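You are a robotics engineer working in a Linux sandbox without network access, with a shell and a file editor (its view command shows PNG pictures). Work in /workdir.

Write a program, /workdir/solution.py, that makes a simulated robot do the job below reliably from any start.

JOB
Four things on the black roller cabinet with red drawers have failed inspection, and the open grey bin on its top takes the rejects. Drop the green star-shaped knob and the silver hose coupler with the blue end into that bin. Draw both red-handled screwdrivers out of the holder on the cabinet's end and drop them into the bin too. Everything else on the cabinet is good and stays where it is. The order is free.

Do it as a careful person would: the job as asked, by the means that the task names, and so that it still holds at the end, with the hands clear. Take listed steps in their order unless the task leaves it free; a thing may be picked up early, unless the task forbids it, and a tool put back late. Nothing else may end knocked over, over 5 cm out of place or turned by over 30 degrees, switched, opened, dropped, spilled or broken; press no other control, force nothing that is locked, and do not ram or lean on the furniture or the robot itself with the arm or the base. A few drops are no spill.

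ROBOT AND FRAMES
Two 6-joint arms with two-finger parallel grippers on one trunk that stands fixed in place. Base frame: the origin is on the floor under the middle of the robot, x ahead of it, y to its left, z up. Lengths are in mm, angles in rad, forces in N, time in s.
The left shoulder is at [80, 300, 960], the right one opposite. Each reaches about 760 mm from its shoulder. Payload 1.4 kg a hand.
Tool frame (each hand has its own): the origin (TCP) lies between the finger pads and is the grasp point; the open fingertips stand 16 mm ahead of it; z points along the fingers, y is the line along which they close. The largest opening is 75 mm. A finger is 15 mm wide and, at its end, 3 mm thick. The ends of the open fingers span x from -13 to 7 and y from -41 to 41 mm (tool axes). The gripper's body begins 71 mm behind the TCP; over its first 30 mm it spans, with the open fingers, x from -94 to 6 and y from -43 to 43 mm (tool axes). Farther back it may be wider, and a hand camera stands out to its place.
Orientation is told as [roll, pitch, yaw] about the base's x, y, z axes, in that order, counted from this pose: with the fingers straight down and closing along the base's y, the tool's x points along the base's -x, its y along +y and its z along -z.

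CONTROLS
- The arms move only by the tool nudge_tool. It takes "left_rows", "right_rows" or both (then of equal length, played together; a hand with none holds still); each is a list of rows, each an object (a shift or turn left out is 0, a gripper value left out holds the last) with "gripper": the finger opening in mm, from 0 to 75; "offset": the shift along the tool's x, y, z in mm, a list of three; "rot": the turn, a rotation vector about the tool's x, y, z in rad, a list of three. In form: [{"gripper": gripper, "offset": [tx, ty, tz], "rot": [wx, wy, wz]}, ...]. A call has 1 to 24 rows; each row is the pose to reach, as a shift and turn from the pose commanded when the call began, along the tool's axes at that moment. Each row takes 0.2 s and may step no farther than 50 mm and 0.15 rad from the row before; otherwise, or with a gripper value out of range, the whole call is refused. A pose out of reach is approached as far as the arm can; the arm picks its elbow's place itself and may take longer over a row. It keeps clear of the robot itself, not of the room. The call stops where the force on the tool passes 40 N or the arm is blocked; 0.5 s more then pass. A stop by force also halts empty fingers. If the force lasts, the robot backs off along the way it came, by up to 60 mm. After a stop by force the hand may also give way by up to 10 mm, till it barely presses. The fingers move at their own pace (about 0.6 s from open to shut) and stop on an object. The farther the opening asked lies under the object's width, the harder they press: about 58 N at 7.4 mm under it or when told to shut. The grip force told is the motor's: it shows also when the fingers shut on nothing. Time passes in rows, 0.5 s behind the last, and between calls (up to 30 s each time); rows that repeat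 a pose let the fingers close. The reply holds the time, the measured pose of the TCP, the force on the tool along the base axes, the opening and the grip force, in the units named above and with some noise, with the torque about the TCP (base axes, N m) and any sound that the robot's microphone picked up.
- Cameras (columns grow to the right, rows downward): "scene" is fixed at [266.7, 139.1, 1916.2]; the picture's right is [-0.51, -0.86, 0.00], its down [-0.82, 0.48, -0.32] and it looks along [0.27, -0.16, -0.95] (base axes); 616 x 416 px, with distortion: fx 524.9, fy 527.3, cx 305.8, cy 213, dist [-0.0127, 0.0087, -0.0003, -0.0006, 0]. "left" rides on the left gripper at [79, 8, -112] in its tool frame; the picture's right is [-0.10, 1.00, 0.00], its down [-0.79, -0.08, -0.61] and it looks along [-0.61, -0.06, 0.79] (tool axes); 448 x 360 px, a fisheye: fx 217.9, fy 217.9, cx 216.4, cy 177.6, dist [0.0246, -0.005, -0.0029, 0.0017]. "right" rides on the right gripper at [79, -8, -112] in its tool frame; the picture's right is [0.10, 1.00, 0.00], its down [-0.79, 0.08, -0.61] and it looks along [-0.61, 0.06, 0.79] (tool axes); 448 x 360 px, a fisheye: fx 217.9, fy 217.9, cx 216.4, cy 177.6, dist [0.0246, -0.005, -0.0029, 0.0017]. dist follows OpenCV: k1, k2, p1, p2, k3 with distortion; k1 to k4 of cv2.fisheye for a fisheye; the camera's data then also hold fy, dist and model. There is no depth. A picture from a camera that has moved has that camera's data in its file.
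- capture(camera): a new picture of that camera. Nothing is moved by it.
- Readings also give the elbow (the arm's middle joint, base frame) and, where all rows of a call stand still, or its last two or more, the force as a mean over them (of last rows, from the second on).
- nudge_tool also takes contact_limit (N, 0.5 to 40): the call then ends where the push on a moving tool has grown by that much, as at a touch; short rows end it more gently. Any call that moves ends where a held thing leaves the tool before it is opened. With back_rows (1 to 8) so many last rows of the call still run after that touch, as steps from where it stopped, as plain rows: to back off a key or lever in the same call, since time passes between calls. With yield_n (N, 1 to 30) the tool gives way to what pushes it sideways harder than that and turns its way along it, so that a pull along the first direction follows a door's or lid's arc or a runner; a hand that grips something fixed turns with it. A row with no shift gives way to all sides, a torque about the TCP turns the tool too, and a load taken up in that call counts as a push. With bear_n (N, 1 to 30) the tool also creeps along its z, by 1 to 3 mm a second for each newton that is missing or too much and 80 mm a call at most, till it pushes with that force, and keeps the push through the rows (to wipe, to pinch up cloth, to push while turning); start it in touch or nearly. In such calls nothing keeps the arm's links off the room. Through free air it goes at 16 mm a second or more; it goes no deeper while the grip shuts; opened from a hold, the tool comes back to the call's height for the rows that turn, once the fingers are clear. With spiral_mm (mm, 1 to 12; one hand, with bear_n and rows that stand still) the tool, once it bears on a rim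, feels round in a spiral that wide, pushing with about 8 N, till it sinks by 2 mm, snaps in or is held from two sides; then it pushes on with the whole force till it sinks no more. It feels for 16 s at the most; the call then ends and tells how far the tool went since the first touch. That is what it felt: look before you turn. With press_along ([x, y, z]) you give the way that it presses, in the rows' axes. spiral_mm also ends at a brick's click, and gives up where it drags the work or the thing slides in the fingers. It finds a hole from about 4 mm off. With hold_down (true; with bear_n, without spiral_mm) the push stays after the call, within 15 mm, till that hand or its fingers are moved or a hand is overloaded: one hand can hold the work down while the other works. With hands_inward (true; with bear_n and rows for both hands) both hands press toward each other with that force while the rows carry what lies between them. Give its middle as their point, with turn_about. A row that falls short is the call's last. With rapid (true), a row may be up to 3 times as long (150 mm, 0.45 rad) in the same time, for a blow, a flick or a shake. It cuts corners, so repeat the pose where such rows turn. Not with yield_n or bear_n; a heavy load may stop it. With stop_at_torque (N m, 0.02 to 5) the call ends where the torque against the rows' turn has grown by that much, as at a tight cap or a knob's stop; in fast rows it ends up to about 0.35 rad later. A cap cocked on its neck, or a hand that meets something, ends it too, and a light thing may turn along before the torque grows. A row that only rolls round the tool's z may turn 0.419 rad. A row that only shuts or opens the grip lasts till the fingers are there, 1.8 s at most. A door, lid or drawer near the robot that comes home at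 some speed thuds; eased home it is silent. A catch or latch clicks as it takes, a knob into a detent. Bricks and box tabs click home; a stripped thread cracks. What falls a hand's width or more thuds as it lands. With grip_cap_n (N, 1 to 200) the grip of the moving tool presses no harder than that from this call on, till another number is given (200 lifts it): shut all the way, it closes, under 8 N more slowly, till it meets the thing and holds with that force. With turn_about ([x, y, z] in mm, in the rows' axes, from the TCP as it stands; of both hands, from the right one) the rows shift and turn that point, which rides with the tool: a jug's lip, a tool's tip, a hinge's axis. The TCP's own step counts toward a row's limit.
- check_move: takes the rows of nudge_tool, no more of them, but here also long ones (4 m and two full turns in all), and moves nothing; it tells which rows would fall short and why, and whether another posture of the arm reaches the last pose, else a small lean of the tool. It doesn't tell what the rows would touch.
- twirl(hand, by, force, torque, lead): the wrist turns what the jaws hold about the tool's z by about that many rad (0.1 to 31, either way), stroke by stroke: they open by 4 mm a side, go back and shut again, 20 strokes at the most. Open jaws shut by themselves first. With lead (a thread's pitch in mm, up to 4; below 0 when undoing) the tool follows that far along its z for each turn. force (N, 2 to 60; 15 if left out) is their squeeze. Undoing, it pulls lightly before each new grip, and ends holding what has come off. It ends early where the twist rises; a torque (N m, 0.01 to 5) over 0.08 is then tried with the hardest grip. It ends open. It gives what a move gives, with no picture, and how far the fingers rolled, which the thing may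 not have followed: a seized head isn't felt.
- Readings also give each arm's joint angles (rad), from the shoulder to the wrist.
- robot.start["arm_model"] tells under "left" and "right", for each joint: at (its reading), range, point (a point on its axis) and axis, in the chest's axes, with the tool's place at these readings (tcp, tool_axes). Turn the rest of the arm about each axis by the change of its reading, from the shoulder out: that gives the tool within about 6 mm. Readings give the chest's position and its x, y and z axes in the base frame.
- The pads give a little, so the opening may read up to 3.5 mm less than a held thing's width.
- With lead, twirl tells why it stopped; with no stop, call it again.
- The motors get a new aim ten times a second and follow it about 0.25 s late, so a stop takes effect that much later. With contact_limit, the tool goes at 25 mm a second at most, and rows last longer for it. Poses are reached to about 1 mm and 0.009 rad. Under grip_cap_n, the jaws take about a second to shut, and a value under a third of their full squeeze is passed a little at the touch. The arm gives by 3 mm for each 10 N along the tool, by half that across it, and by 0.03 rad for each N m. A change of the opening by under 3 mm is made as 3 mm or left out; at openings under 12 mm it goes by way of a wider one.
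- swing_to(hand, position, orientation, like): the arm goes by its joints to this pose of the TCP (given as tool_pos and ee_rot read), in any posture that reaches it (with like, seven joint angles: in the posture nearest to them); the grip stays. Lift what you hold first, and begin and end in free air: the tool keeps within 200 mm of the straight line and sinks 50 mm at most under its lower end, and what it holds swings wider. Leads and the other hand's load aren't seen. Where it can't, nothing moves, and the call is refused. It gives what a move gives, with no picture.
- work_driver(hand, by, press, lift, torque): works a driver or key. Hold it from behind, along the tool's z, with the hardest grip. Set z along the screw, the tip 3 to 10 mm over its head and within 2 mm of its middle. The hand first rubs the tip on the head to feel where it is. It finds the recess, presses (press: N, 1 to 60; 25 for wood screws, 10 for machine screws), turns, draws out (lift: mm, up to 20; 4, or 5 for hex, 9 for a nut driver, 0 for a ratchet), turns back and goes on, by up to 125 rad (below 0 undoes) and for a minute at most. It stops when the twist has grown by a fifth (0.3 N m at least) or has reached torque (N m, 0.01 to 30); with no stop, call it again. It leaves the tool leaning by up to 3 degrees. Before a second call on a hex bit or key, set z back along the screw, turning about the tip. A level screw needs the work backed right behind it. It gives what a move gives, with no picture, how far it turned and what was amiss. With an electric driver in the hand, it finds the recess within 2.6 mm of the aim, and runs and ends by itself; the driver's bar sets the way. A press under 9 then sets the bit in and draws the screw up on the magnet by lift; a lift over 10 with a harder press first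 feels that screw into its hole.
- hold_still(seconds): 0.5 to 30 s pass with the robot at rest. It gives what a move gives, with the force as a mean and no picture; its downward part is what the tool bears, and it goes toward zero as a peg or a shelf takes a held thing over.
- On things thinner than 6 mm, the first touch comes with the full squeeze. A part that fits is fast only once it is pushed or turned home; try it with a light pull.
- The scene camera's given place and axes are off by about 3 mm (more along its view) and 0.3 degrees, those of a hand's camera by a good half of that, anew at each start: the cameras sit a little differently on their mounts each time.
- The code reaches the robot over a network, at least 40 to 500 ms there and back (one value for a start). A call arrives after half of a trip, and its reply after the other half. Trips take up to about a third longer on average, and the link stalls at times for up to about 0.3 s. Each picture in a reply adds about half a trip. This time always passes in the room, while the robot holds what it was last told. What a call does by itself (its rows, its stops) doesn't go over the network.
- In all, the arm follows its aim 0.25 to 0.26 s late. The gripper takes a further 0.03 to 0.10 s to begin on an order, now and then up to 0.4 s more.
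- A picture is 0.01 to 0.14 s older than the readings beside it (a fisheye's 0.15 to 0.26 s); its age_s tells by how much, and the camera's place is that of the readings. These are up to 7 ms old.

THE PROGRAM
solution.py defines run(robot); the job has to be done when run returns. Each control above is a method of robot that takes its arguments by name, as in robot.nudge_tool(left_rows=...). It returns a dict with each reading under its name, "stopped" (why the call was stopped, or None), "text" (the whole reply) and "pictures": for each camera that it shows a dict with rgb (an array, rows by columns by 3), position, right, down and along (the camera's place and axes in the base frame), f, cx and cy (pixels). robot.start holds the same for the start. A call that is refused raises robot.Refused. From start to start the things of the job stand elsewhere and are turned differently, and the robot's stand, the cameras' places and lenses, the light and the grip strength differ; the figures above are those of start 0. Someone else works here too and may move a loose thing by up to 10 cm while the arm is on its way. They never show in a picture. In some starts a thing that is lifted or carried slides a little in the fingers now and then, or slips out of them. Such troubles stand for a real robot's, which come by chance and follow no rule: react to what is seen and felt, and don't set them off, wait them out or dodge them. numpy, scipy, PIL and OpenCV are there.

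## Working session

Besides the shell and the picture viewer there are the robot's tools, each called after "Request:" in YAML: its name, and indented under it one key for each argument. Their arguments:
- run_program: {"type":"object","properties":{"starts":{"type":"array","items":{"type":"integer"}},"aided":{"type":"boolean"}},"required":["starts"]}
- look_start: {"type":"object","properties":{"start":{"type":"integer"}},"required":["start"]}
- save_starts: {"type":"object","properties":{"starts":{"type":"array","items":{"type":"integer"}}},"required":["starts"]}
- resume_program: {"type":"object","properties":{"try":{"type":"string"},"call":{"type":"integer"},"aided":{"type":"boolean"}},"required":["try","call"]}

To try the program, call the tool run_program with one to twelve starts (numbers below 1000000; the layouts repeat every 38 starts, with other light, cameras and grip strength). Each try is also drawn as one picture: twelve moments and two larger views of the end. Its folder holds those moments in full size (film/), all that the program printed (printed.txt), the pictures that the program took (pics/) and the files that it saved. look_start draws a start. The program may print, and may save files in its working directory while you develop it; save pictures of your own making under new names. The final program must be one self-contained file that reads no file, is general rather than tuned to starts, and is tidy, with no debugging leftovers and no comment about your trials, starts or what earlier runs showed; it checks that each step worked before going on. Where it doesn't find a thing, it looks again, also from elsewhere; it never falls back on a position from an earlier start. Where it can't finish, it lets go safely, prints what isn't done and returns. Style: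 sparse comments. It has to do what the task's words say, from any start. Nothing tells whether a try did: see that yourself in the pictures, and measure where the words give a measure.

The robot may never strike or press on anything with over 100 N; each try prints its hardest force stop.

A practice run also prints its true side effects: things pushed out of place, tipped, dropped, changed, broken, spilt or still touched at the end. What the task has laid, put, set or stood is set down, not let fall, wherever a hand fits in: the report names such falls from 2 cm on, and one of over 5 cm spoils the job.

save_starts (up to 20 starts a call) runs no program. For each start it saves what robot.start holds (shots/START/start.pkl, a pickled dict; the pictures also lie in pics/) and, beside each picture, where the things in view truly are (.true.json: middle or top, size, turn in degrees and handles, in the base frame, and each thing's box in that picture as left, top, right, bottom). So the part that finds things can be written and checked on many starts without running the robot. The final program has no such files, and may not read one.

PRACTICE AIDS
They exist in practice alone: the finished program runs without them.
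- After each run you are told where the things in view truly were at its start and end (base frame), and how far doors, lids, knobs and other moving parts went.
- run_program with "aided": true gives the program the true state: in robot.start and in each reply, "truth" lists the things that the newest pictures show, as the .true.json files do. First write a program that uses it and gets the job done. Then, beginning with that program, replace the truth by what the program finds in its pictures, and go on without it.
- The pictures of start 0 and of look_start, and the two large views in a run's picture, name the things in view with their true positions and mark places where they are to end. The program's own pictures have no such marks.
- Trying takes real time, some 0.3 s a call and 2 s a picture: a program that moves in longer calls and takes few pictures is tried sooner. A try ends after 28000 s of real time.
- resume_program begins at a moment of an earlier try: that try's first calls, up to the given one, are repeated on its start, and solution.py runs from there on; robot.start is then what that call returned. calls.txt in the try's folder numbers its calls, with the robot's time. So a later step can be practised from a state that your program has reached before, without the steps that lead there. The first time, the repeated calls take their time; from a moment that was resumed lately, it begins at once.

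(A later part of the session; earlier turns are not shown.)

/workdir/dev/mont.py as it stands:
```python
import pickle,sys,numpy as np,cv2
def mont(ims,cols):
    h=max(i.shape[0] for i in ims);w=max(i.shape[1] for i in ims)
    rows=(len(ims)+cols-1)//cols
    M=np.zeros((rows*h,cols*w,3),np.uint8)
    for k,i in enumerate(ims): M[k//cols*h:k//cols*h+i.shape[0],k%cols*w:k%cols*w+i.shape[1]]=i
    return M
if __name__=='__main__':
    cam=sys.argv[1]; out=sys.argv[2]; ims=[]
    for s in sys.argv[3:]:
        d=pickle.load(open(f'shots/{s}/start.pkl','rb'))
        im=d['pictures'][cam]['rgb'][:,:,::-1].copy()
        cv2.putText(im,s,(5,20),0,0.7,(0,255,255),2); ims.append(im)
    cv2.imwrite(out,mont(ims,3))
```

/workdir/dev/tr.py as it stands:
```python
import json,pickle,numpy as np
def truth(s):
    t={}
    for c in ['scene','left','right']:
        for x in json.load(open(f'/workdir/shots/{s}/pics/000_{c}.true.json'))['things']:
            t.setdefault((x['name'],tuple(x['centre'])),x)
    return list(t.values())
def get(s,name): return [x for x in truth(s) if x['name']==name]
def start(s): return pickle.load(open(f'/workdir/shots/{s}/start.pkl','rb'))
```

```bash
cd /workdir/dev && cat p3.py && cat p3b.py
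```

```text
# ---------------------------------------------------------------- seeing

def ramp(value, low, high):
    return np.clip((value - low) / (high - low), 0, 1)


def cone(z0, r0, z1, r1):
    a = np.arange(12) * np.pi / 6
    return np.concatenate([np.c_[r * np.cos(a), r * np.sin(a), z + 0 * a] for z, r in ((z0, r0), (z1, r1))])


def star_point(k):
    a, r = (k + np.array([0, -0.5, 0, 0.5])) * 2 * np.pi / KNOB_POINTS, np.array([0, KNOB_VALLEY, KNOB_TIP, KNOB_VALLEY])
    return np.concatenate([np.c_[r * np.cos(a), r * np.sin(a), z + 0 * a] for z in (-KNOB_HALF, KNOB_HALF)])


def bin_blocks():
    xs, ys = np.linspace(-1, 1, 4), [-BIN_Y, BIN_SLOPE_Y, -7, 54, BIN_Y]
    for i, j, k in zip(*grid(range(3), range(4), range(2))):
        x, y, up = grid(xs[i:i + 2], ys[j:j + 2], (k / 2, k / 2 + 0.5))
        lip = (BIN_LIP * (up == 1) * (y >= BIN_SLOPE_Y))
        top = np.interp(y, [-BIN_Y, BIN_SLOPE_Y], [BIN_FRONT, BIN_TOP])
        yield np.c_[x * (BIN_X + lip), y, TRAY_Z + up * (top - TRAY_Z)]


def shapes():
    """For each kind its convex pieces, which of them show its colour, and that colour."""
    driver = [cone(*a, *b) for a, b in zip(HANDLE, HANDLE[1:])] + [cone(HANDLE[-1, 0], CAP_RADIUS, DRIVER_CAP, CAP_RADIUS)]
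    red = [1] * (len(driver) - 1) + [0]
    seated = np.maximum(driver, [-np.inf, -np.inf, RIM_Z - SEATED_Z])
    pair = np.concatenate([seated + [0, side * POCKET_STEP / 2, 0] for side in (-1, 1)])
    coupler = [cone(-COUPLER_HALF, 15, COUPLER_BLUE, COUPLER_RADIUS - 1),
               cone(COUPLER_BLUE, COUPLER_RADIUS, COUPLER_HALF, COUPLER_RADIUS)]
    blocks = list(bin_blocks())
    return {"knob": (np.array([star_point(k) for k in range(KNOB_POINTS)]), [1] * KNOB_POINTS, "green"),
            "coupler": (np.array(coupler), [0, 1], "blue"),
            "screwdriver": (np.array(driver), red, "red"),
            "seated": (seated, red, "red"),
            "pair": (pair, red * 2, "red"),
            "bin": (np.array(blocks), [1] * len(blocks), "slate")}


SHAPES = shapes()


def coloured_corners(thing):
    pieces, coloured, _ = SHAPES[thing.kind]
    return thing.at(pieces[np.flatnonzero(coloured)].reshape(-1, 3))


class View:
    """A picture with its camera and its maps of colours."""

    def __init__(self, picture):
        self.pos = np.array(picture["position"], float)
        self.axes = np.array([picture["right"], picture["down"], picture["along"]], float)
        self.focal = np.array([picture["f"], picture.get("fy", picture["f"])], float)
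        self.centre = np.array([picture["cx"], picture["cy"]], float)
        self.dist = np.r_[picture.get("dist", []), np.zeros(5)][:5]
        self.fisheye = picture.get("model") == "fisheye"
        rgb = cv2.GaussianBlur(picture["rgb"].astype(np.float32), (0, 0), 0.7) + 1
        height, width = rgb.shape[:2]
        self.size = np.array([width, height])
        # The dark parts of the scene and, for a hand's camera, its own gripper are neutral grey.
        grey = (rgb[-height // 4:, width // 3:-width // 4] if self.fisheye else rgb).reshape(-1, 3)
        grey = grey[(grey[:, 1] > 20) & (grey[:, 1] <= max(np.percentile(grey[:, 1], 25), 100))]
        r, g, b = np.moveaxis(rgb / np.median(grey / grey[:, 1:2], 0), -1, 0)
        cool = cv2.GaussianBlur((b - r) / (b + r + 20), (0, 0), 0.7)
        self.light = (r + g + b) / 3
        self.vivid = (np.max([r, g, b], 0) - np.min([r, g, b], 0)) / (self.light + 20)
        self.colours = {
            "green": ramp((g - np.maximum(r, b)) / (g + 15), 0.22, 0.36),
            "blue": ramp((b - r) / (b + 15), 0.42, 0.54) * ramp((b - g) / (np.abs(b - r) + 1), 0.52, 0.6),
            "red": ramp((r - np.maximum(g, b)) / (r + 8), 0.27, 0.44) * ramp((r - g) / (np.abs(r - b) + 1), 0.76, 0.84),
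            "slate": ramp(cool, 0.04, 0.09) * ramp(cool, 0.3, 0.22) * ramp((b - g) / (b + 15), 0.28, 0.2) * (b > g)}
        self.blocked = np.zeros((height, width), np.uint8)

    def project(self, points):
        x, y, z = np.moveaxis((points - self.pos) @ self.axes.T, -1, 0)
        k = self.dist
        if self.fisheye:
            off = np.hypot(x, y) + 1e-9
            angle = np.arctan2(off, z)
            s = np.minimum(angle, 1.5) ** 2
            scale = angle * (1 + s * (k[0] + s * (k[1] + s * (k[2] + s * k[3])))) / off
            u, v = x * scale, y * scale
        else:
            x, y = x / z, y / z
            s = x * x + y * y
            scale = 1 + s * (k[0] + s * (k[1] + s * k[4]))
            u = x * scale + 2 * k[2] * x * y + k[3] * (s + 2 * x * x)
            v = y * scale + 2 * k[3] * x * y + k[2] * (s + 2 * y * y)
        return np.stack([u, v], -1) * self.focal + self.centre

    def ray(self, pixel):
        aim = np.array(pixel, float)
        for _ in range(6):
            flat = (aim - self.centre) / self.focal
            off = np.linalg.norm(flat) + 1e-9
            ray = np.r_[flat, off / np.tan(off) if self.fisheye else 1] @ self.axes
            aim += pixel - self.project(self.pos + ray)
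        return unit(ray)

    def shows(self, points):
        uv = self.project(points)
        inside = np.all((uv > 2) & (uv < self.size - 3), -1)
        return inside & (unit(points - self.pos) @ self.axes[2] > 0.4)

    def sample(self, image, points):
        uv = self.project(points).astype(np.float32)
        return cv2.remap(image, uv.reshape(-1, uv.shape[-2], 2), None, cv2.INTER_LINEAR).reshape(uv.shape[:-1] + image.shape[2:])

    def block(self, pieces):
        """Mark what these convex pieces may hide."""
        for piece in pieces:
            cv2.fillConvexPoly(self.blocked, cv2.convexHull(np.rint(self.project(piece)).astype(np.int32)), 1)

    def on_level(self, ray, height):
        return self.pos + ray * (height - self.pos[2]) / ray[2]

    def blobs(self, colour, height):
        """Ray, place and area (both as if at the given height) of each patch of a colour."""
        _, _, stats, centres = cv2.connectedComponentsWithStats((self.colours[colour] > 0.5).astype(np.uint8))
        for area, centre in zip(stats[1:, cv2.CC_STAT_AREA], centres[1:]):
            if area >= 8 and (ray := self.ray(centre))[2] < -0.25 and self.pos[2] > height:
                place = self.on_level(ray, height)
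                yield ray, place, area * np.sum((place - self.pos) ** 2) / self.focal[0] ** 2


class Match:
    """Compares the outline of a thing near a given pose with its colour in one view."""

    def __init__(self, view, thing, margin, beside=()):
        pieces, _, colour = SHAPES[thing.kind]
        corners = thing.at(pieces.reshape(-1, 3))
        uv = view.project(corners)
        pad = margin * view.focal[0] / np.linalg.norm(corners - view.pos, axis=1).min()
        self.view = view
        self.low = np.clip(uv.min(0) - pad, 0, view.size - 2).astype(int)
        high = np.clip(uv.max(0) + pad, self.low + 2, view.size).astype(int)
        self.zoom = int(np.clip(240 // (high - self.low).max(), 1, 4))
        self.colour, blocked = (
            cv2.resize(image[self.low[1]:high[1], self.low[0]:high[0]].astype(np.float32), None, fx=self.zoom, fy=self.zoom)
            for image in (view.colours[colour], view.blocked))
        self.plain = (1 - self.colour) * (1 - blocked)
        for neighbour in beside:
            free = 1 - self.paint(neighbour)
            self.colour, self.plain = self.colour * free, self.plain * free
        # A part of the thing may be hidden, so missing colour counts for less than colour found.
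        self.worth = self.colour - 0.5 * self.plain

    def paint(self, thing):
        pieces, coloured, _ = SHAPES[thing.kind]
        corners = thing.at(pieces)
        uv = np.rint(16 * ((self.view.project(corners) - self.low + 0.5) * self.zoom - 0.5)).astype(np.int32)
        mask = np.zeros(self.colour.shape, np.uint8)
        for i in np.argsort(-np.linalg.norm(corners.mean(1) - self.view.pos, axis=1)):
            cv2.fillConvexPoly(mask, cv2.convexHull(uv[i]), coloured[i], shift=4)
        return mask

    def score(self, thing):
        return float(np.vdot(self.worth, self.paint(thing).astype(np.float32))) / self.zoom ** 2

    def overlap(self, thing):
        """The colour found within the outline, as a share of the outline and the colour that spills over it."""
        mask = self.paint(thing)
        reach = 2 * int(0.2 * np.sqrt(mask.sum())) + 3
        near = cv2.dilate(mask, np.ones((reach, reach), np.uint8))
        return float((self.colour * mask).sum() / ((self.colour * near).sum() + (self.plain * mask).sum() + 8 * self.zoom ** 2))


def search(score, steps, rounds=(1, 0.4)):
    """The mix of the given steps that scores best."""
    count = len(steps)
    best = np.zeros(count)
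    for size in rounds:
        simplex = best + size * np.r_[np.zeros((1, count)), np.eye(count)]
        options = {"initial_simplex": simplex, "xatol": 0.03, "fatol": np.inf, "maxfev": 45 * count}
        best = minimize(lambda mix: -score(mix @ steps), best, method="Nelder-Mead", options=options).x
    return best @ steps


def twists(shifts=(), turns=(), step=6.0, angle=0.15):
    return np.array([np.r_[step * unit(d), 0, 0, 0] for d in shifts] + [np.r_[0, 0, 0, angle * unit(d)] for d in turns])


LEVEL = ((1, 0, 0), (0, 1, 0))


def fit(views, seeds, steps, beside=(), keep=2, margin=35):
    """The pose that best explains the views, refined from the best seeds along steps(seed), and its score."""
    matches = [Match(view, seeds[0], margin, beside) for view in views]

    def score(thing):
        return sum(match.score(thing) for match in matches)

    seeds = sorted(seeds, key=score, reverse=True)[:keep]
    fits = [seed.nudged(search(lambda twist: score(seed.nudged(twist)), steps(seed))) for seed in seeds]
    best = max(fits, key=score)
    return best, score(best)


def overlap(view, thing, beside=()):
    return Match(view, thing, 30, beside).overlap(thing)


# ---------------------------------------------------------------- finding

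def rim_contrast(view, pos, rot):
    """How well cabinet poses explain the picture: the rims are grey strips between sharp edges."""
    edges = [(x, side * y, 0, side * way) for x in np.arange(20, 500, 12) for side in (-1, 1)
             for y, way in ((CABINET_HALF, 1), (CABINET_HALF - SIDE_RIM, -1))]
    edges += [(x, y, way, 0) for y in np.arange(-200, 201, 12) for x, way in ((0, -1), (END_RIM, 1))]
    x, y, off_x, off_y = np.array(edges, float).T
    points = np.c_[x, y, RIM_Z + 0 * x] @ inverse(rot) + pos[..., None, :]
    off = np.c_[off_x, off_y, 0 * x] @ inverse(rot)
    step = np.log((view.sample(view.light, points - 3 * off) + 10) / (view.sample(view.light, points + 3 * off) + 10))
    tint = np.minimum(view.sample(view.vivid, points - 8 * off), 0.6)
    return np.mean((np.sqrt(np.abs(step)) - tint) * view.shows(points), -1)


def find_cabinet(view):
    """The cabinet's frame and the holder's place across it, from the two handles and the rims; or None."""
    pairs = []
    for _, place, area in view.blobs("red", 975):
        if 300 < area < 7000 and np.hypot(*place[:2]) < 850:
            seeds = [Thing("pair", np.r_[place[:2], SEATED_Z] + turn(2, yaw) @ [0, side, 0], turn(2, yaw))
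                     for yaw in np.arange(8) * np.pi / 8 for side in (0, -17, 17)]
            pair, _ = fit([view], seeds, lambda _: twists(LEVEL, [UP], angle=0.3))
            pairs.append((overlap(view, pair), pair))
    found = []
    for quality, pair in sorted(pairs, key=lambda entry: -entry[0])[:3]:
        if quality < 0.5:
            break
        flip, yaw, across = grid((0, np.pi), np.arange(-0.24, 0.25, 0.015), np.arange(-180, 181, 4.0))
        rot = turn(2, flip + yaw) @ pair.rot
        pos = pair.pos * [1, 1, 0] + apply(rot, np.c_[POCKET_OUT + 0 * yaw, -across, 0 * yaw])
        best = np.argmax(rim_contrast(view, pos, rot))
        coarse = Thing("cabinet", pos[best], rot[best])

        def score(twist):
            cabinet = coarse.nudged(twist)
            return rim_contrast(view, cabinet.pos, cabinet.rot) - 1e-3 * (cabinet.local(pair.pos)[0] + POCKET_OUT) ** 2

        twist = search(score, twists(LEVEL, [UP], 2, 0.01))
        cabinet = coarse.nudged(twist)
        found.append((quality * score(twist), cabinet, cabinet.local(pair.pos)[1]))
    return max(found, key=lambda entry: entry[0])[1:] if found else None


def fit_bin(views, seeds):
    """The best fit of the bin, tried with its low front at either end."""
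    def steps(_):
        return twists(LEVEL, [UP], angle=0.08)

    best = fit(views, seeds, steps, margin=60)[0]
    return fit(views, [best, best.nudged([0, 0, 0, 0, 0, np.pi])], steps)[0]


def find_bin(view, world):
    blobs = [(area, place) for _, place, area in view.blobs("slate", 950) if area > 8000 and world.off_tray(place) < 0]
    if not blobs:
        return None
    place = max(blobs, key=lambda entry: entry[0])[1]
    found = fit_bin([view], [on_tray("bin", *place[:2], yaw) for yaw in np.arange(12) * np.pi / 12])
    return found if overlap(view, found) > 0.6 else None


def find_clutter(view, world):
    """Boxes in the cabinet's frame round whatever else lies on its top, taken as half as high as long."""
    cell = 8
    x, y = np.meshgrid(np.arange(END_RIM + 14, CABINET_LENGTH, cell), np.arange(-184, 185, cell), indexing="ij")
    points = world.cabinet.at(np.stack([x, y, RIM_Z + 0 * x], -1))
    known = np.zeros(view.light.shape, np.uint8)
    for thing in world.things + [world.bin]:
        corners = thing.at(SHAPES[thing.kind][0].reshape(-1, 3))
        cv2.fillConvexPoly(known, cv2.convexHull(view.project(corners).astype(np.int32)), 1)
    free = view.sample(cv2.dilate(known, np.ones((13, 13), np.uint8)), points) == 0
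    light, shown = view.sample(view.light, points), view.shows(points)
    odd = (view.sample(view.vivid, points) > 0.5) | (light > 1.9 * np.median(light[free & shown])) | ~shown
    count, labels = cv2.connectedComponents((odd & free).astype(np.uint8))
    boxes = []
    for cells in (labels == label for label in range(1, count)):
        if cells.sum() >= 10:
            size = max(np.ptp(x[cells]), np.ptp(y[cells])) + cell
            boxes.append((x[cells].min() - cell, x[cells].max() + cell, y[cells].min() - cell, y[cells].max() + cell,
                          TRAY_Z + min(0.55 * size, 150)))
    return boxes


def find_seated(view, world):
    """The screwdrivers that stand in the holder."""
    seeds = [Thing(kind, world.cabinet.at([-POCKET_OUT, world.holder_y + side * POCKET_STEP / 2, SEATED_Z]), world.cabinet.rot)
             for kind, side in (("pair", 0), ("seated", -1), ("seated", 1))]
    if not view.shows(seeds[0].pos):
        return []
    best, _ = max((fit([view], [seed], lambda _: twists(LEVEL, step=3)) for seed in seeds), key=lambda entry: entry[1])
    if overlap(view, best) < 0.5 or min(np.linalg.norm(best.pos - seed.pos) for seed in seeds) > 15:
        return []
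    sides = (-1, 1) if best.kind == "pair" else (0,)
    return [Thing("screwdriver", best.at([0, side * POCKET_STEP / 2, 0]), best.rot) for side in sides]


def resting_poses(kind):
    """The ways in which a thing can rest on the tray, as orientations with the height of its origin."""
    lying = turn(2, np.arange(16) * np.pi / 8) @ turn(1, np.pi / 2)
    if kind == "knob":
        return ([(turn(2, yaw), TRAY_Z + KNOB_HALF) for yaw in (0, 0.3, 0.6)]
                + [(rot @ turn(2, np.pi / KNOB_POINTS), TRAY_Z + 25) for rot in lying[:8]])
    ends = [(rot, TRAY_Z + COUPLER_HALF) for rot in (np.eye(3), turn(0, np.pi))] if kind == "coupler" else []
    return ends + [(rot, TRAY_Z + WIDTH[kind] / 2) for rot in lying]


def on_ray(view, ray, kind, rot, height):
    """The thing, so turned and so high, with the middle of its colour on the ray."""
    middle = coloured_corners(Thing(kind, np.zeros(3), rot)).mean(0)
    return Thing(kind, view.on_level(ray, height + middle[2]) - middle, rot)


def fit_resting(views, ray, kind, beside=()):
    seeds = [on_ray(views[0], ray, kind, *pose) for pose in resting_poses(kind)]
    return fit(views, seeds, lambda _: twists(LEVEL, [UP], angle=0.2), beside, keep=4, margin=80 if kind == "screwdriver" else 40)


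def fit_any_pose(views, thing, beside):
    """The pose of a thing seen from several sides, be it resting on the tray or leaning on something."""
    first = views[0]
    ray = unit(coloured_corners(thing).mean(0) - first.pos)
    resting, resting_score = fit_resting(views, ray, thing.kind, beside)
    seeds = [resting] + [on_ray(first, ray, thing.kind, rot, height) for height in np.arange(TRAY_Z + 20, BIN_TOP + 30, 16)
                         for rot in Rotation.random(120, 0).as_matrix()]

    def steps(seed):
        return twists(np.eye(3), seed.rot.T if seed.kind == "knob" else seed.rot.T[:2], angle=0.25)

    free, free_score = fit(views, seeds, steps, beside, keep=6, margin=110)
    return free if free_score > 1.12 * resting_score else resting


def find_loose(view, world, kind):
    """Things of a kind that lie outside the bin, and how much of their colour shows inside it."""
    found = find_seated(view, world) if kind == "screwdriver" else []
    binned = 0.0
    for ray, place, area in sorted(view.blobs(SHAPES[kind][2], TRAY_Z + 20), key=lambda blob: -blob[2]):
        x, y, _ = world.cabinet.local(place)
        if world.off_bin(view.on_level(ray, BIN_FRONT)) < 0:
            binned += area
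        elif 0.06 < area / FACE[kind] < 2.5 and world.off_tray(place) < 28 and len(found) < WANTED[kind]:
            if kind == "screwdriver" and any(box_distance(x, y, TRAY_Z, box) < 0 for box in world.clutter):
                continue
            thing, _ = fit_resting([view], ray, kind, found)
            if overlap(view, thing, found) > (0.45 if kind == "screwdriver" else 0.15):
                found.append(thing)
    return found, binned / FACE[kind]


def landmarks(world):
    """The outlines to expect in a picture, each with the things that it stands for."""
    seated = [thing for thing in world.things if world.in_holder(thing)]
    marks = [(thing, [thing]) for thing in world.things + [world.bin] if thing not in seated]
    if seated:
        middle = np.mean([thing.pos for thing in seated], 0)
        marks.append((Thing("pair" if len(seated) == 2 else "seated", middle, seated[0].rot), seated))
    return marks


def sight(view, mark):
    """The shift across the line of sight that lays an outline on its picture, and how well it then fits."""
    point = coloured_corners(mark).mean(0)
    if not view.shows(point):
        return np.zeros(3), 0.0
    across = frame_along(point - view.pos).T[:2]
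    offsets = np.stack(grid(*[sorted(np.arange(-36, 37, 12), key=abs)] * 2), -1) @ across
    seen, _ = fit([view], [replace(mark, pos=mark.pos + offset) for offset in offsets], lambda _: twists(across), keep=1, margin=50)
    return seen.pos - mark.pos, overlap(view, seen)
```

```bash
cd /workdir/dev && cat e3.py && cat vt.py && cat t14.py && cat t_plan.py
```

```text
import pickle,builtins
OUT=open('trace.txt','w')
def print(*a): builtins.print(*a,file=OUT,flush=True)
MOVES=[]
_send=Rig.send
def send(self,hand,poses,opening=None,**o):
    a0=self.aim[hand];m0=self.pose(hand);r=_send(self,hand,poses,opening,**o);MOVES.append((hand,a0,m0,poses,self.pose(hand),self.readings[hand+'_joint angles'],self.readings[hand+'_wrist_force'],r,o,self.aim[hand]));return r
Rig.send=send
PARK={'left':np.array([0.55,-0.45,1.75,1.0,0,0]),'right':np.array([-0.55,-0.45,1.75,1.0,0,0])}
class Spy:
    def __init__(s,robot): s.r=robot;s.start=robot.start;s.Refused=robot.Refused;s.log=[];s.n=0;s.state=dict(robot.start)
    def __getattr__(s,name):
        def f(**kw):
            r=getattr(s.r,name)(**kw);s.n+=1;s.state.update(r)
            if name=='capture': s.log.append((s.n,kw['camera'],r['pictures'][kw['camera']],{k:v for k,v in s.state.items() if k not in('pictures','arm_model')}))
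            elif name=='nudge_tool':
                h='left' if 'left_rows' in kw else 'right';extra=[l for l in r['text'].split('\n') if not l.startswith(('left','right','chest','clock'))]
                print(f"  #{s.n} {r['clock']} {h[0]} n{len(kw[h+'_rows'])} {r[h+'_tool_pos']} F{r[h+'_wrist_force']} op{r[h+'_opening']} g{r[h+'_finger_force']}",r['stopped'] or '',*extra)
            return r
        return f
def run(robot):
    spy=Spy(robot)
    try: go(spy)
    finally: pickle.dump(spy.log,open('log.pkl','wb'));pickle.dump(MOVES,open('moves.pkl','wb'))
def go(robot):
    rig=Rig(robot)
    def shot(c):
        r=robot.capture(camera=c);rig.readings.update(r);return r['truth']
    def T(tr,n):
        tr=tr['things'] if isinstance(tr,dict) else tr
        return [x for x in tr if x['name']==n]
    for h in HANDS:
        p,R=rig.pose(h);rig.line(h,p+90*UP,R,25)
        rig.follow(h,np.linspace(rig.joints(h),PARK[h],50))
    tr=shot('scene')
    sd=np.array([x['centre'][:2] for x in T(tr,'screwdriver')]);o=sd.mean(0)
    a=0 if abs(sd[0,0]-sd[1,0])<3 else -np.pi/4
    c=turn(2,a)@[18,-111,0]+[*o,0]
    w=World(on_tray('cabinet',c[0],c[1],a),None,111.);w.clutter=[(355,500,-185,35,962),(500,752,-237,237,1040)]
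    def update(tr):
        w.things=[]
        for x in T(tr,'order bin'): w.bin=on_tray('bin',*x['centre'][:2],np.radians(x['yaw']))
        for n,k in (('screwdriver','screwdriver'),('star knob','knob'),('quick coupler','coupler')):
            for x in T(tr,n):
                print(n,x['centre'],x['yaw'],x['tilt'],x['foot_top_z'],'off_bin',round(float(w.off_bin(np.array(x['centre'])))))
                if w.off_bin(np.array(x['centre']))>0 and (k!='screwdriver' or x['tilt']>80):
                    w.things.append(Thing(k,np.array(x['centre'])+(75*UP if k=='screwdriver' else 0),turn(2,np.radians(x['yaw']))))
    update(tr)
    def travel(h,goal,op,held=None):
        w.idle_arm=(other(h),rig.joints(other(h)))
        q=plan_path(w,h,rig.joints(h),goal,op,held)
        assert q is not None
        return rig.follow(h,q,None if held else op)
    mid=np.mean([t.pos for t in w.things]+[w.bin.pos]*2,0);mid[2]=930
    for h in HANDS:
        w.idle_arm=(other(h),rig.joints(other(h)))
        travel(h,plan_views(w,h,mid,340,UP,rig.joints(h))[0],75);shot(h);travel(h,PARK[h],75)
    for n in range(7):
        kinds=['screwdriver'] if any(t.kind=='screwdriver' for t in w.things) else ['knob','coupler']
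        w.idle_arm=None
        R=[(r[0],t) for t in w.things if t.kind in kinds for r in [plan_transfers(w,t)] if r]
        if not R: break
        (sc,g,d),t=max(R,key=lambda x:x[0][0]);h=g.hand;print('==',t.kind,h,g.score,d.score,g.pos.round(),g.rot[:,2].round(2))
        travel(h,solve(h,g.pos+g.entry,g.rot),g.opening);tr=shot(h)
        name={'knob':'star knob','coupler':'quick coupler'}.get(t.kind,t.kind)
        if min([np.linalg.norm(x['centre'][:2]-t.pos[:2]) for x in T(tr,name)]+[99])>5:
            print('MOVED');shot('scene');travel(h,PARK[h],75);update(shot('scene'));continue
        rig.line(h,g.pos+g.entry*.6,g.rot,10);rig.line(h,g.pos+g.entry*.25,g.rot,8,contact_limit=25);rig.line(h,g.pos,g.rot,5,contact_limit=25)
        rig.settle(h,g.pos,g.rot,1.5,contact_limit=25);shot(h)
        print('grip',rig.grip(h,0));shot(h)
        held=t.seen_from(*rig.pose(h));w.things.remove(t)
        rig.line(h,g.pos+g.exit*.25,g.rot,8);rig.line(h,g.pos+g.exit,g.rot,20)
        shot(h);update(shot('scene'));w.things=[x for x in w.things if np.linalg.norm(x.pos[:2]-rig.pose(h)[0][:2])>25 and x.pos[2]<1000]
        d=plan_drops(w,h,held)[0]
        if travel(h,solve(h,d.pos+d.entry,d.rot),rig.opening(h),held):
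            shot(h);shot(other(h));shot('scene')
            rig.line(h,d.pos+d.entry*.35,d.rot,15);rig.line(h,d.pos,d.rot,8,contact_limit=25);shot(h);shot('scene')
            print('planned',held.moved(d.pos,d.rot).at([0,0,-75 if t.kind=='screwdriver' else 0]).round(),[x['centre'] for x in T(rig.readings['truth'],{'knob':'star knob','coupler':'quick coupler'}.get(t.kind,t.kind))])
            rig.grip(h,d.opening);shot(h);rig.line(h,d.pos+d.exit,d.rot,15)
        travel(h,PARK[h],75);w.bin_level=BIN_FLOOR+31
        update(shot('scene'))
import time,sys,pickle,glob
exec(''.join(open(f'/workdir/dev/{p}.py').read() for p in ('p1','p2','p3','p3b')))
from tr import truth,get,start
from mont import mont
np.set_printoptions(precision=1,suppress=True,linewidth=200)
NAME={'star knob':'knob','quick coupler':'coupler','screwdriver':'screwdriver','order bin':'bin'}
def draw(pic,things,crop=None,z=3):
    v=View(pic);im=cv2.resize(pic['rgb'][:,:,::-1],None,fx=z,fy=z,interpolation=cv2.INTER_CUBIC)
    for t in things:
        m=Match(v,t,30);mask=m.paint(t)
        for c in cv2.findContours(mask,cv2.RETR_LIST,cv2.CHAIN_APPROX_NONE)[0]:
            uv=((c[:,0]+.5)/m.zoom+m.low)*z-.5
            cv2.polylines(im,[np.rint(uv).astype(np.int32)],True,(0,255,255),1)
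    if crop:
        u,w=(v.project(things[0].pos if things[0].kind!='bin' else things[0].pos+950*UP)*z).astype(int);im=cv2.getRectSubPix(im,(crop,crop),(float(u),float(w)))
    return im
def tthings(tr):
    tr=tr['things'] if isinstance(tr,dict) else tr
    out=[]
    for x in tr:
        if x['name'] not in NAME: continue
        k=NAME[x['name']];c=np.array(x['centre']);R=turn(2,np.radians(x['yaw']))
        if k=='bin': t=on_tray(k,c[0],c[1],np.radians(x['yaw']))
        elif k=='screwdriver': t=Thing(k,c+75*UP,np.eye(3))
        else: t=Thing(k,c,R)
        t.raw=x;out.append(t)
    return out
from vt import *
def desc(t): return f'{t.kind[:2]} {t.pos} ax{t.axis}'
ims=[]
for f in sorted(glob.glob('../runs/00[56]*/log.pkl')):
    print(f);W=None
    L=pickle.load(open(f,'rb'))
    for k,c,p,r in L:
        if c!='scene' or min(r['left_tool_pos'][1],-r['right_tool_pos'][1])<430: continue
        v=View(p);t0=time.time()
        if W is None: c,hy=find_cabinet(v);W=World(c,None,hy)
        W.bin=find_bin(v,W);R={kind:find_loose(v,W,kind) for kind in WANTED};W.things=sum([x[0] for x in R.values()],[])
        if not W.clutter:
            W.clutter=find_clutter(v,W);print('  clutter',np.array(W.clutter).astype(int).tolist())
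        T=tthings(r['truth'])
        err=lambda t:min([(t.pos-u.pos) for u in T if u.kind==t.kind]+[np.ones(3)*999],key=np.linalg.norm)
        print(' ',k,'bin',err(W.bin)[:2],'binned',[round(float(x[1]),2) for x in R.values()],*[f'{t.kind[:2]}{err(t)}'+('' if t.axis[2]>.99 else f' ax{t.axis}') for t in W.things],f'{time.time()-t0:.1f}s')
import time,sys
exec(open('p1.py').read()+open('p2.py').read())
from tr import truth,get,start
def true_world(s):
    sd=np.array([x['centre'][:2] for x in get(s,'screwdriver')]);o=sd.mean(0)
    a=0 if abs(sd[0,0]-sd[1,0])<3 else -np.pi/4
    c=turn(2,a)@[18,-111,0]+[*o,0];b=get(s,'order bin')[0];k=get(s,'star knob')[0];cp=get(s,'quick coupler')[0]
    w=World(on_tray('cabinet',c[0],c[1],a),on_tray('bin',*b['centre'][:2],np.radians(b['yaw'])),111.)
    w.clutter=[(355,500,-185,35,962),(500,752,-237,237,1040)]
    w.things=[Thing('screwdriver',np.array([*p,985.]),np.eye(3)) for p in sd]+[Thing('knob',np.array(k['centre']),turn(2,np.radians(k['yaw']))),Thing('coupler',np.array(cp['centre']),np.eye(3))]
    return w
def desc(w,t,r):
    sc,g,d=r;held=t.seen_from(g.pos,g.rot);at=held.moved(d.pos,d.rot)
    return f"{g.hand[0]} g{g.score:.0f} d{d.score:.0f} pit{np.degrees(np.arcsin(-g.rot[2,2])):.0f} z{at.pos[2]:.0f}"+(f" sl{np.degrees(np.arcsin(at.axis[2])):.0f} tip{at.at([0,0,-185])[2]:.0f} yz{abs(d.rot[2,1]):.1f}" if t.kind=='screwdriver' else '')
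if __name__=='__main__':
  for s in (list(map(int,sys.argv[1:])) or range(38)):
    w=true_world(s);t0=time.time();out=[]
    for kinds in (['screwdriver'],['screwdriver'],['coupler','knob'],['coupler','knob']):
        R=[(r[0],t) for t in w.things if t.kind in kinds for r in [plan_transfers(w,t)] if r]
        if not R: out.append('NONE');continue
        r,t=max(R,key=lambda x:x[0][0]);out.append(t.kind[0].upper()+' '+desc(w,t,r));w=w.without(t);w.bin_level=BIN_FLOOR+31
    print(s,' | '.join(out),f'{time.time()-t0:.0f}s',flush=True)
```

View /workdir/start0/pics/000_scene.png

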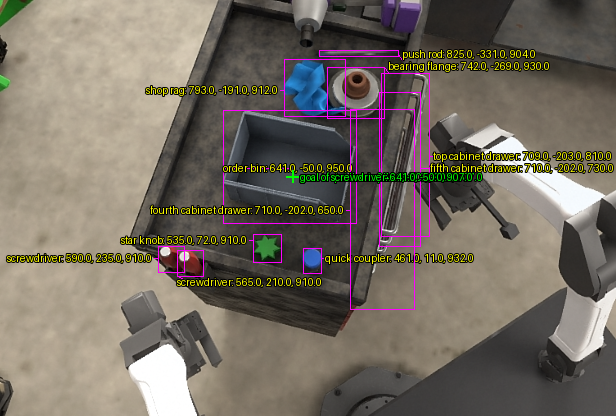

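```bash
cd /workdir/dev && cat e4.py show.py mont.py tr.py t8.py; ls ../runs ../runs/007_start21; sed -n 1,60p ../runs/006_start9/trace.txt
```

```text
import pickle,builtins
OUT=open('trace.txt','w')
def print(*a): builtins.print(*a,file=OUT,flush=True)
MOVES=[]
_send=Rig.send
def send(self,hand,poses,opening=None,**o):
    a0=self.aim[hand];m0=self.pose(hand);r=_send(self,hand,poses,opening,**o);MOVES.append((hand,a0,m0,poses,self.pose(hand),self.readings[hand+'_joint angles'],self.readings[hand+'_wrist_force'],r,o,self.aim[hand]));return r
Rig.send=send
PARK={'left':np.array([0.55,-0.45,1.75,1.0,0,0]),'right':np.array([-0.55,-0.45,1.75,1.0,0,0])}
class Spy:
    def __init__(s,robot): s.r=robot;s.start=robot.start;s.Refused=robot.Refused;s.log=[];s.n=0;s.state=dict(robot.start)
    def __getattr__(s,name):
        def f(**kw):
            r=getattr(s.r,name)(**kw);s.n+=1;s.state.update(r)
            if name=='capture': s.log.append((s.n,kw['camera'],r['pictures'][kw['camera']],{k:v for k,v in s.state.items() if k not in('pictures','arm_model')}))
            elif name=='nudge_tool':
                h='left' if 'left_rows' in kw else 'right';extra=[l for l in r['text'].split('\n') if not l.startswith(('left','right','chest','clock'))]
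                print(f"  #{s.n} {r['clock']} {h[0]} n{len(kw[h+'_rows'])} {r[h+'_tool_pos']} F{r[h+'_wrist_force']} op{r[h+'_opening']} g{r[h+'_finger_force']}",r['stopped'] or '',*extra)
            return r
        return f
def run(robot):
    spy=Spy(robot)
    try: go(spy)
    finally: pickle.dump(spy.log,open('log.pkl','wb'));pickle.dump(MOVES,open('moves.pkl','wb'))
def go(robot):
    rig=Rig(robot)
    def shot(c):
        r=robot.capture(camera=c);rig.readings.update(r);return r['truth']
    def T(tr,n):
        tr=tr['things'] if isinstance(tr,dict) else tr
        return [x for x in tr if x['name']==n]
    for h in HANDS:
        p,R=rig.pose(h);rig.line(h,p+90*UP,R,25)
        rig.follow(h,np.linspace(rig.joints(h),PARK[h],50))
    tr=shot('scene')
    sd=np.array([x['centre'][:2] for x in T(tr,'screwdriver')]);o=sd.mean(0)
    a=0 if abs(sd[0,0]-sd[1,0])<3 else -np.pi/4
    c=turn(2,a)@[18,-111,0]+[*o,0]
    w=World(on_tray('cabinet',c[0],c[1],a),None,111.);w.clutter=[(355,500,-185,35,962),(500,752,-237,237,1040)]
    def update(tr):
        w.things=[]
        for x in T(tr,'order bin'): w.bin=on_tray('bin',*x['centre'][:2],np.radians(x['yaw']))
        for n,k in (('screwdriver','screwdriver'),('star knob','knob'),('quick coupler','coupler')):
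            for x in T(tr,n):
                print(n,x['centre'],x['yaw'],x['tilt'],x['foot_top_z'],'off_bin',round(float(w.off_bin(np.array(x['centre'])))))
                if w.off_bin(np.array(x['centre']))>0 and (k!='screwdriver' or x['tilt']>80):
                    w.things.append(Thing(k,np.array(x['centre'])+(75*UP if k=='screwdriver' else 0),turn(2,np.radians(x['yaw']))))
    update(tr)
    def travel(h,goal,op,held=None):
        w.idle_arm=(other(h),rig.joints(other(h)))
        q=plan_path(w,h,rig.joints(h),goal,op,held)
        assert q is not None
        return rig.follow(h,q,None if held else op)
    mid=np.mean([t.pos for t in w.things]+[w.bin.pos],0);mid[2]=930
    for h in HANDS:
        w.idle_arm=(other(h),rig.joints(other(h)))
        q0=plan_views(w,h,mid,380,UP,rig.joints(h))[0];travel(h,q0,75);shot(h)
        if h=='left':
          for j in range(6):
            for sg in (1,-1):
                d=np.zeros(6);d[j]=sg*(.1 if j<3 else .2)
                rig.follow(h,np.r_[np.linspace(q0,q0+d,20),np.linspace(q0+d,q0,20)],step=15);shot(h)
        rng=np.random.default_rng(1)
        for k in range(12):
            qs=plan_views(w,h,mid,rng.uniform(300,400),UP+rng.normal(size=3)*[.6,.6,0],rng.normal(size=6)*[0,0,0,3,3,6]+q0)
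            travel(h,qs[0],75);shot(h)
        travel(h,PARK[h],75)
import pickle,cv2,sys
from mont import mont
L=pickle.load(open(f'../runs/{sys.argv[1]}/log.pkl','rb'))
if len(sys.argv)==2: print([(k,c[0]) for k,c,p,r in L]);sys.exit()
ims=[]
for k,c,p,r in L:
    if str(k) in sys.argv[2:]:
        im=p['rgb'][:,:,::-1].copy()
        if c=='scene': im=cv2.resize(im,(448,302),interpolation=cv2.INTER_AREA)
        cv2.putText(im,f'{k} {c}',(5,20),0,.6,(0,255,255),2);ims.append(im)
cv2.imwrite('../view/a.png',mont(ims,4))
import pickle,sys,numpy as np,cv2
def mont(ims,cols):
    h=max(i.shape[0] for i in ims);w=max(i.shape[1] for i in ims)
    rows=(len(ims)+cols-1)//cols
    M=np.zeros((rows*h,cols*w,3),np.uint8)
    for k,i in enumerate(ims): M[k//cols*h:k//cols*h+i.shape[0],k%cols*w:k%cols*w+i.shape[1]]=i
    return M
if __name__=='__main__':
    cam=sys.argv[1]; out=sys.argv[2]; ims=[]
    for s in sys.argv[3:]:
        d=pickle.load(open(f'shots/{s}/start.pkl','rb'))
        im=d['pictures'][cam]['rgb'][:,:,::-1].copy()
        cv2.putText(im,s,(5,20),0,0.7,(0,255,255),2); ims.append(im)
    cv2.imwrite(out,mont(ims,3))
import json,pickle,numpy as np
def truth(s):
    t={}
    for c in ['scene','left','right']:
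        for x in json.load(open(f'/workdir/shots/{s}/pics/000_{c}.true.json'))['things']:
            t.setdefault((x['name'],tuple(x['centre'])),x)
    return list(t.values())
def get(s,name): return [x for x in truth(s) if x['name']==name]
def start(s): return pickle.load(open(f'/workdir/shots/{s}/start.pkl','rb'))
from vt import *
from t_plan import true_world
def edge_pts():
    P,Tn=[],[]
    for y in(-237,-204,204,237):
        for x in np.arange(30,520,8): P.append((x,y,930));Tn.append((1,0,0))
    for x in(0,26):
        for y in np.arange(-200,201,8): P.append((x,y,930));Tn.append((0,1,0))
    return np.array(P,float),np.array(Tn,float)
EP,ET=edge_pts()
out=[];ims=[]
for run in sys.argv[1:]:
  s=int(run.split('start')[1]);w=true_world(s)
  P=w.cabinet.at(EP);P2=w.cabinet.at(EP+ET)
  a,b=w.things[:2];d=b.pos-a.pos
  T=[Thing('pair',a.pos+d/2,turn(2,np.arctan2(d[1],d[0])-np.pi/2)),replace(w.things[2],rot=w.things[2].rot@turn(2,np.pi/7)),w.things[3],w.bin]
  for k,c,p,r in pickle.load(open(f'../runs/{run}/log.pkl','rb')):
    if c=='scene': continue
    v=View(p);pos=np.array(r[c+'_tool_pos']);rot=Rotation.from_euler('xyz',r[c+'_ee_rot']).as_matrix()@FINGERS_DOWN
    fing=[np.array([(x,sd*y,z) for z,low,th in FINGER for x in(low,7) for y in(36,39+th)]) for sd in(-1,1)]+[np.array([(x,y,z) for x in(-96,8) for y in(-60,60) for z in(-68,-100)])]
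    v.block([f@rot.T+pos for f in fing])
    lg=cv2.GaussianBlur(np.log(v.light+10),(0,0),.6);G=np.dstack([cv2.Sobel(lg,cv2.CV_32F,1,0)/8,cv2.Sobel(lg,cv2.CV_32F,0,1)/8])*(1-v.blocked[...,None])
    G=G.astype(np.float32)
    TT=[t for t in T if v.shows(t.pos+(950*UP if t.kind=='bin' else 0))]
    M=[Match(v,t,45) for t in TT];wt=[1/np.sqrt(m.paint(t).sum()/m.zoom**2) for m,t in zip(M,TT)]
    p0,A0=v.pos.copy(),v.axes.copy();mid=np.mean([t.pos[:2] for t in T],0);mid=np.r_[mid,930]
    def put(x):
        R=cv2.Rodrigues(x[3:].copy())[0];v.pos=R@(p0-mid)+mid+x[:3];v.axes=A0@R.T
    def sil(x):
        put(x);return sum(k*m.score(t) for k,m,t in zip(wt,M,TT))
    def edge():
        dd=unit(v.project(P2)-v.project(P));g=v.sample(G,P);return np.minimum(np.abs(g[:,0]*dd[:,1]-g[:,1]*dd[:,0]),.08).sum()
    x=search(sil,np.diag([5,5,5,.03,.03,.03]),(1,1,.5))
    st=np.diag([2,2,2,.015,.015,.015])
    x=x+search(lambda y:sil(x+y)+2.5*edge(),st,(1,1,.5,.5));put(x)
    R=cv2.Rodrigues(x[3:].copy())[0];tp=R@(pos-mid)+mid+x[:3];tr=R@rot
    q=solve(c,pos,rot);dq=solve(c,tp,tr)-q
    o=[m.overlap(t) for m,t in zip(M,TT)]
    out.append((run,c,k,q,dq,pos,rot,tp,tr,o))
    print(run[4:],c[0],k,'q',np.degrees(q).round().astype(int),'dq',np.degrees(dq),'dp',tp-pos,np.round(o,2).tolist())
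    if len(out)%9==1:
        z=2;im=cv2.resize(p['rgb'][:,:,::-1],None,fx=z,fy=z)
        for u in v.project(P): cv2.circle(im,tuple(np.rint((u+.5)*z-.5).astype(int).tolist()),1,(0,255,255),-1)
        ims.append(im[:560])
pickle.dump(out,open('pnp.pkl','wb'));cv2.imwrite('../view/a.png',mont(ims[:6],2))
../runs:
003_start0
004_start0
005_start0
006_start16
006_start21
006_start27
006_start4
006_start5
006_start9
007_start21
007_start27

../runs/007_start21:
calls.txt
film
film.png
log.pkl
moves.pkl
pics
printed.txt
solution.py
trace.txt
  #1 1.9 l n6 [396.5, 302.2, 969.5] F[-5.4, 0.5, -2.8] op75.0 g0.1 
  #2 5.0 l n12 [294.5, 442.4, 1126.8] F[1.0, -1.4, 0.1] op75.0 g0.0 
  #3 6.9 r n6 [305.1, -303.1, 969.5] F[0.1, 0.1, -2.7] op75.0 g0.0 
  #4 10.0 r n12 [294.6, -442.4, 1123.3] F[0.4, 0.7, -2.0] op75.0 g0.2 
screwdriver [530.0, 175.0, 910.0] 153.0 90 [800.0, 1020.0] off_bin 212
screwdriver [554.0, 199.0, 910.0] 153.0 90 [800.0, 1020.0] off_bin 226
star knob [493.0, 31.0, 910.0] 28.0 0 [900.0, 920.0] off_bin 89
quick coupler [395.0, -63.0, 932.0] 22.0 0 [900.0, 964.0] off_bin 80
  #6 14.6 l n16 [457.9, 91.6, 1118.0] F[-4.9, 1.7, -2.6] op75.0 g0.1 
  #8 19.1 l n16 [295.3, 442.9, 1128.4] F[-1.1, -0.3, -3.6] op75.0 g0.0 
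  #9 23.0 r n15 [421.3, -74.2, 1096.5] F[-3.6, -0.9, -2.5] op75.0 g0.0 
  #11 27.1 r n15 [295.6, -441.6, 1127.8] F[2.0, -2.9, 3.7] op75.0 g0.0 
== screwdriver left -14.308381288382947 -43.55374929720611 [526. 172. 983.] [ 0.71  0.57 -0.41]
  #12 31.4 l n14 [479.0, 135.5, 1014.6] F[-2.3, 3.9, -0.1] op54.9 g0.0 
  #14 33.5 l n5 [497.7, 147.7, 999.0] F[-1.8, 1.4, 1.0] op54.9 g0.0 
  #15 35.5 l n6 [514.9, 162.1, 991.3] F[-0.9, -0.8, 2.4] op54.9 g0.1 
  #16 37.5 l n6 [525.7, 171.8, 982.0] F[-0.3, -1.7, 1.5] op54.9 g0.0 
  #18 39.5 l n4 [525.8, 171.3, 981.7] F[-1.3, -0.2, 2.3] op31.4 g51.6 
grip 31.4
  #20 41.9 l n7 [523.8, 172.2, 1002.3] F[0.1, 1.4, -3.3] op31.4 g51.7 
  #21 44.6 l n9 [526.7, 171.6, 1142.1] F[-2.4, 3.4, -3.1] op31.4 g52.1 
screwdriver [534.0, 173.0, 1071.0] -30.0 90 [960.0, 1181.0] off_bin 208
screwdriver [554.0, 199.0, 910.0] 153.0 90 [800.0, 1020.0] off_bin 226
star knob [493.0, 31.0, 910.0] 28.0 0 [900.0, 920.0] off_bin 89
quick coupler [395.0, -63.0, 932.0] 22.0 0 [900.0, 964.0] off_bin 80
  #24 50.9 l n23 [594.0, -98.0, 1153.1] F[0.5, -1.9, 1.7] op31.4 g52.0 
  #28 54.0 l n7 [597.0, -98.9, 1090.1] F[0.1, 0.0, 0.7] op31.4 g52.1 
  #29 56.5 l n7 [597.3, -97.9, 1053.9] F[-0.5, -0.4, -0.1] op31.1 g51.9 
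planned [ 647. -108. 1003.] [[642.0, -107.0, 1001.0], [554.0, 199.0, 910.0]]
  #32 59.5 l n4 [598.2, -97.5, 1060.4] F[-1.7, 0.3, 0.8] op55.2 g0.1  heard: thud
  #34 62.4 l n9 [600.0, -98.7, 1146.3] F[-0.9, 0.3, -2.3] op55.2 g0.0 
  #35 67.8 l n22 [299.1, 444.8, 1130.7] F[2.0, -0.3, 1.6] op75.0 g0.1 
screwdriver [602.0, -77.0, 916.0] -1.0 45 [888.0, 945.0] off_bin -52
screwdriver [554.0, 199.0, 910.0] 153.0 90 [800.0, 1020.0] off_bin 224
star knob [493.0, 31.0, 910.0] 28.0 0 [900.0, 920.0] off_bin 87
quick coupler [395.0, -63.0, 932.0] 22.0 0 [900.0, 964.0] off_bin 81
== screwdriver left -0.0 -37.76954735431717 [553. 199. 981.] [ 0.74 -0.04 -0.67]
  #37 72.0 l n13 [501.8, 203.9, 1024.9] F[2.0, -0.5, 1.6] op54.9 g0.1 
  #39 74.0 l n5 [522.8, 199.5, 1006.2] F[-4.1, 1.2, -1.7] op54.9 g0.0 
  #40 75.9 l n5 [540.2, 199.4, 990.5] F[-3.7, 0.8, -1.5] op54.9 g0.2 
  #41 77.9 l n6 [553.4, 198.8, 982.2] F[-6.5, 0.9, -1.3] op54.9 g0.0 
  #42 78.8 l n1 [555.0, 198.2, 982.7] F[-4.8, 1.0, -0.6] op54.9 g0.0 
  #43 79.8 l n1 [555.4, 198.8, 982.4] F[-0.8, -0.5, 0.5] op54.9 g0.1 
  #44 80.7 l n1 [553.0, 198.8, 978.4] F[2.6, -0.2, 1.1] op54.9 g0.1 
  #46 82.8 l n4 [553.0, 199.0, 978.2] F[2.5, -0.9, 1.3] op30.8 g52.2 
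grip 30.8
  #48 85.4 l n8 [547.4, 200.3, 1002.4] F[3.1, -0.5, -2.6] op30.8 g51.9 
  #49 88.0 l n9 [548.7, 201.3, 1141.6] F[-10.1, 2.8, -11.1] op30.8 g51.7 
screwdriver [602.0, -77.0, 916.0] -1.0 45 [888.0, 945.0] off_bin -52
screwdriver [552.0, 199.0, 1074.0] -13.0 89 [964.0, 1185.0] off_bin 225
star knob [493.0, 31.0, 910.0] 28.0 0 [900.0, 920.0] off_bin 87
quick coupler [395.0, -63.0, 932.0] 22.0 0 [900.0, 964.0] off_bin 81
  #52 92.8 l n16 [511.7, -35.4, 1140.4] F[1.9, -0.2, -1.2] op30.8 g51.3 
  #56 96.3 l n9 [557.3, -74.9, 1083.8] F[-4.7, 3.5, -1.6] op30.8 g52.6 
  #57 99.6 l n10 [589.2, -101.4, 1041.2] F[-5.4, 3.9, -0.9] op30.8 g51.7 
planned [ 638. -105.  995.] [[602.0, -77.0, 916.0], [638.0, -109.0, 994.0]]
  #60 102.0 l n4 [591.0, -103.0, 1050.9] F[-3.7, 2.6, 0.1] op54.6 g0.2 
  #62 105.5 l n12 [511.1, -37.4, 1147.6] F[1.8, -2.5, -1.3] op54.6 g0.0 
  #63 110.2 l n19 [293.4, 445.6, 1130.9] F[2.1, -0.5, -0.4] op74.8 g0.0 
screwdriver [602.0, -77.0, 916.0] -1.0 45 [888.0, 945.0] off_bin -51
```

```bash
cd /workdir/dev && python3 show.py 006_start9 && python3 show.py 006_start9 5 125 13 17 19 22 25 30 38 45 47 50 && python3 t14.py 2>&1 | grep -A1 runs
```

```text
[(5, 's'), (7, 'l'), (10, 'r'), (13, 'l'), (17, 'l'), (19, 'l'), (22, 'l'), (23, 's'), (25, 'l'), (26, 'r'), (27, 's'), (30, 'l'), (31, 's'), (33, 'l'), (36, 's'), (38, 'l'), (45, 'l'), (47, 'l'), (50, 'l'), (51, 's'), (53, 'l'), (54, 'r'), (55, 's'), (58, 'l'), (59, 's'), (61, 'l'), (64, 's'), (66, 'r'), (67, 's'), (69, 's'), (71, 'r'), (78, 'r'), (80, 'r'), (83, 'r'), (84, 's'), (86, 'r'), (87, 'l'), (88, 's'), (91, 'r'), (92, 's'), (94, 'r'), (97, 's'), (99, 'l'), (106, 'l'), (108, 'l'), (111, 'l'), (112, 's'), (114, 'l'), (115, 'r'), (116, 's'), (119, 'l'), (120, 's'), (122, 'l'), (125, 's')]
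../runs/005_start0/log.pkl
  clutter [[352, 496, -176, 40, 1014], [584, 752, -192, 192, 1050]]
--
../runs/006_start16/log.pkl
  clutter [[360, 488, -104, 32, 970], [392, 496, -168, -64, 952], [576, 752, -112, 112, 1018], [600, 752, -192, -96, 979], [624, 752, 120, 192, 966]]
--
../runs/006_start21/log.pkl
  clutter [[376, 496, -176, -64, 961], [384, 504, -88, 32, 961], [576, 752, -192, 104, 1050], [632, 752, 120, 192, 961]]
--
../runs/006_start27/log.pkl
  clutter [[368, 496, -104, 40, 974], [392, 496, -168, -64, 952], [576, 744, -120, 104, 1018], [608, 752, -192, -144, 974], [616, 688, -160, -128, 935], [624, 752, 120, 192, 966]]
--
../runs/006_start4/log.pkl
  clutter [[352, 496, -104, 40, 974], [392, 496, -176, -64, 957], [568, 752, -24, 192, 1014], [608, 752, -176, -16, 983], [680, 752, -192, -168, 935]]
--
../runs/006_start5/log.pkl
  clutter [[360, 496, -176, 32, 1010], [576, 752, -192, 112, 1050], [632, 752, 120, 192, 961]]
--
../runs/006_start9/log.pkl
  clutter [[360, 496, -104, 40, 974], [392, 496, -168, -64, 952], [576, 752, -32, 88, 992], [608, 688, -184, -136, 939], [624, 752, 120, 192, 966], [664, 752, -176, -24, 979]]
```

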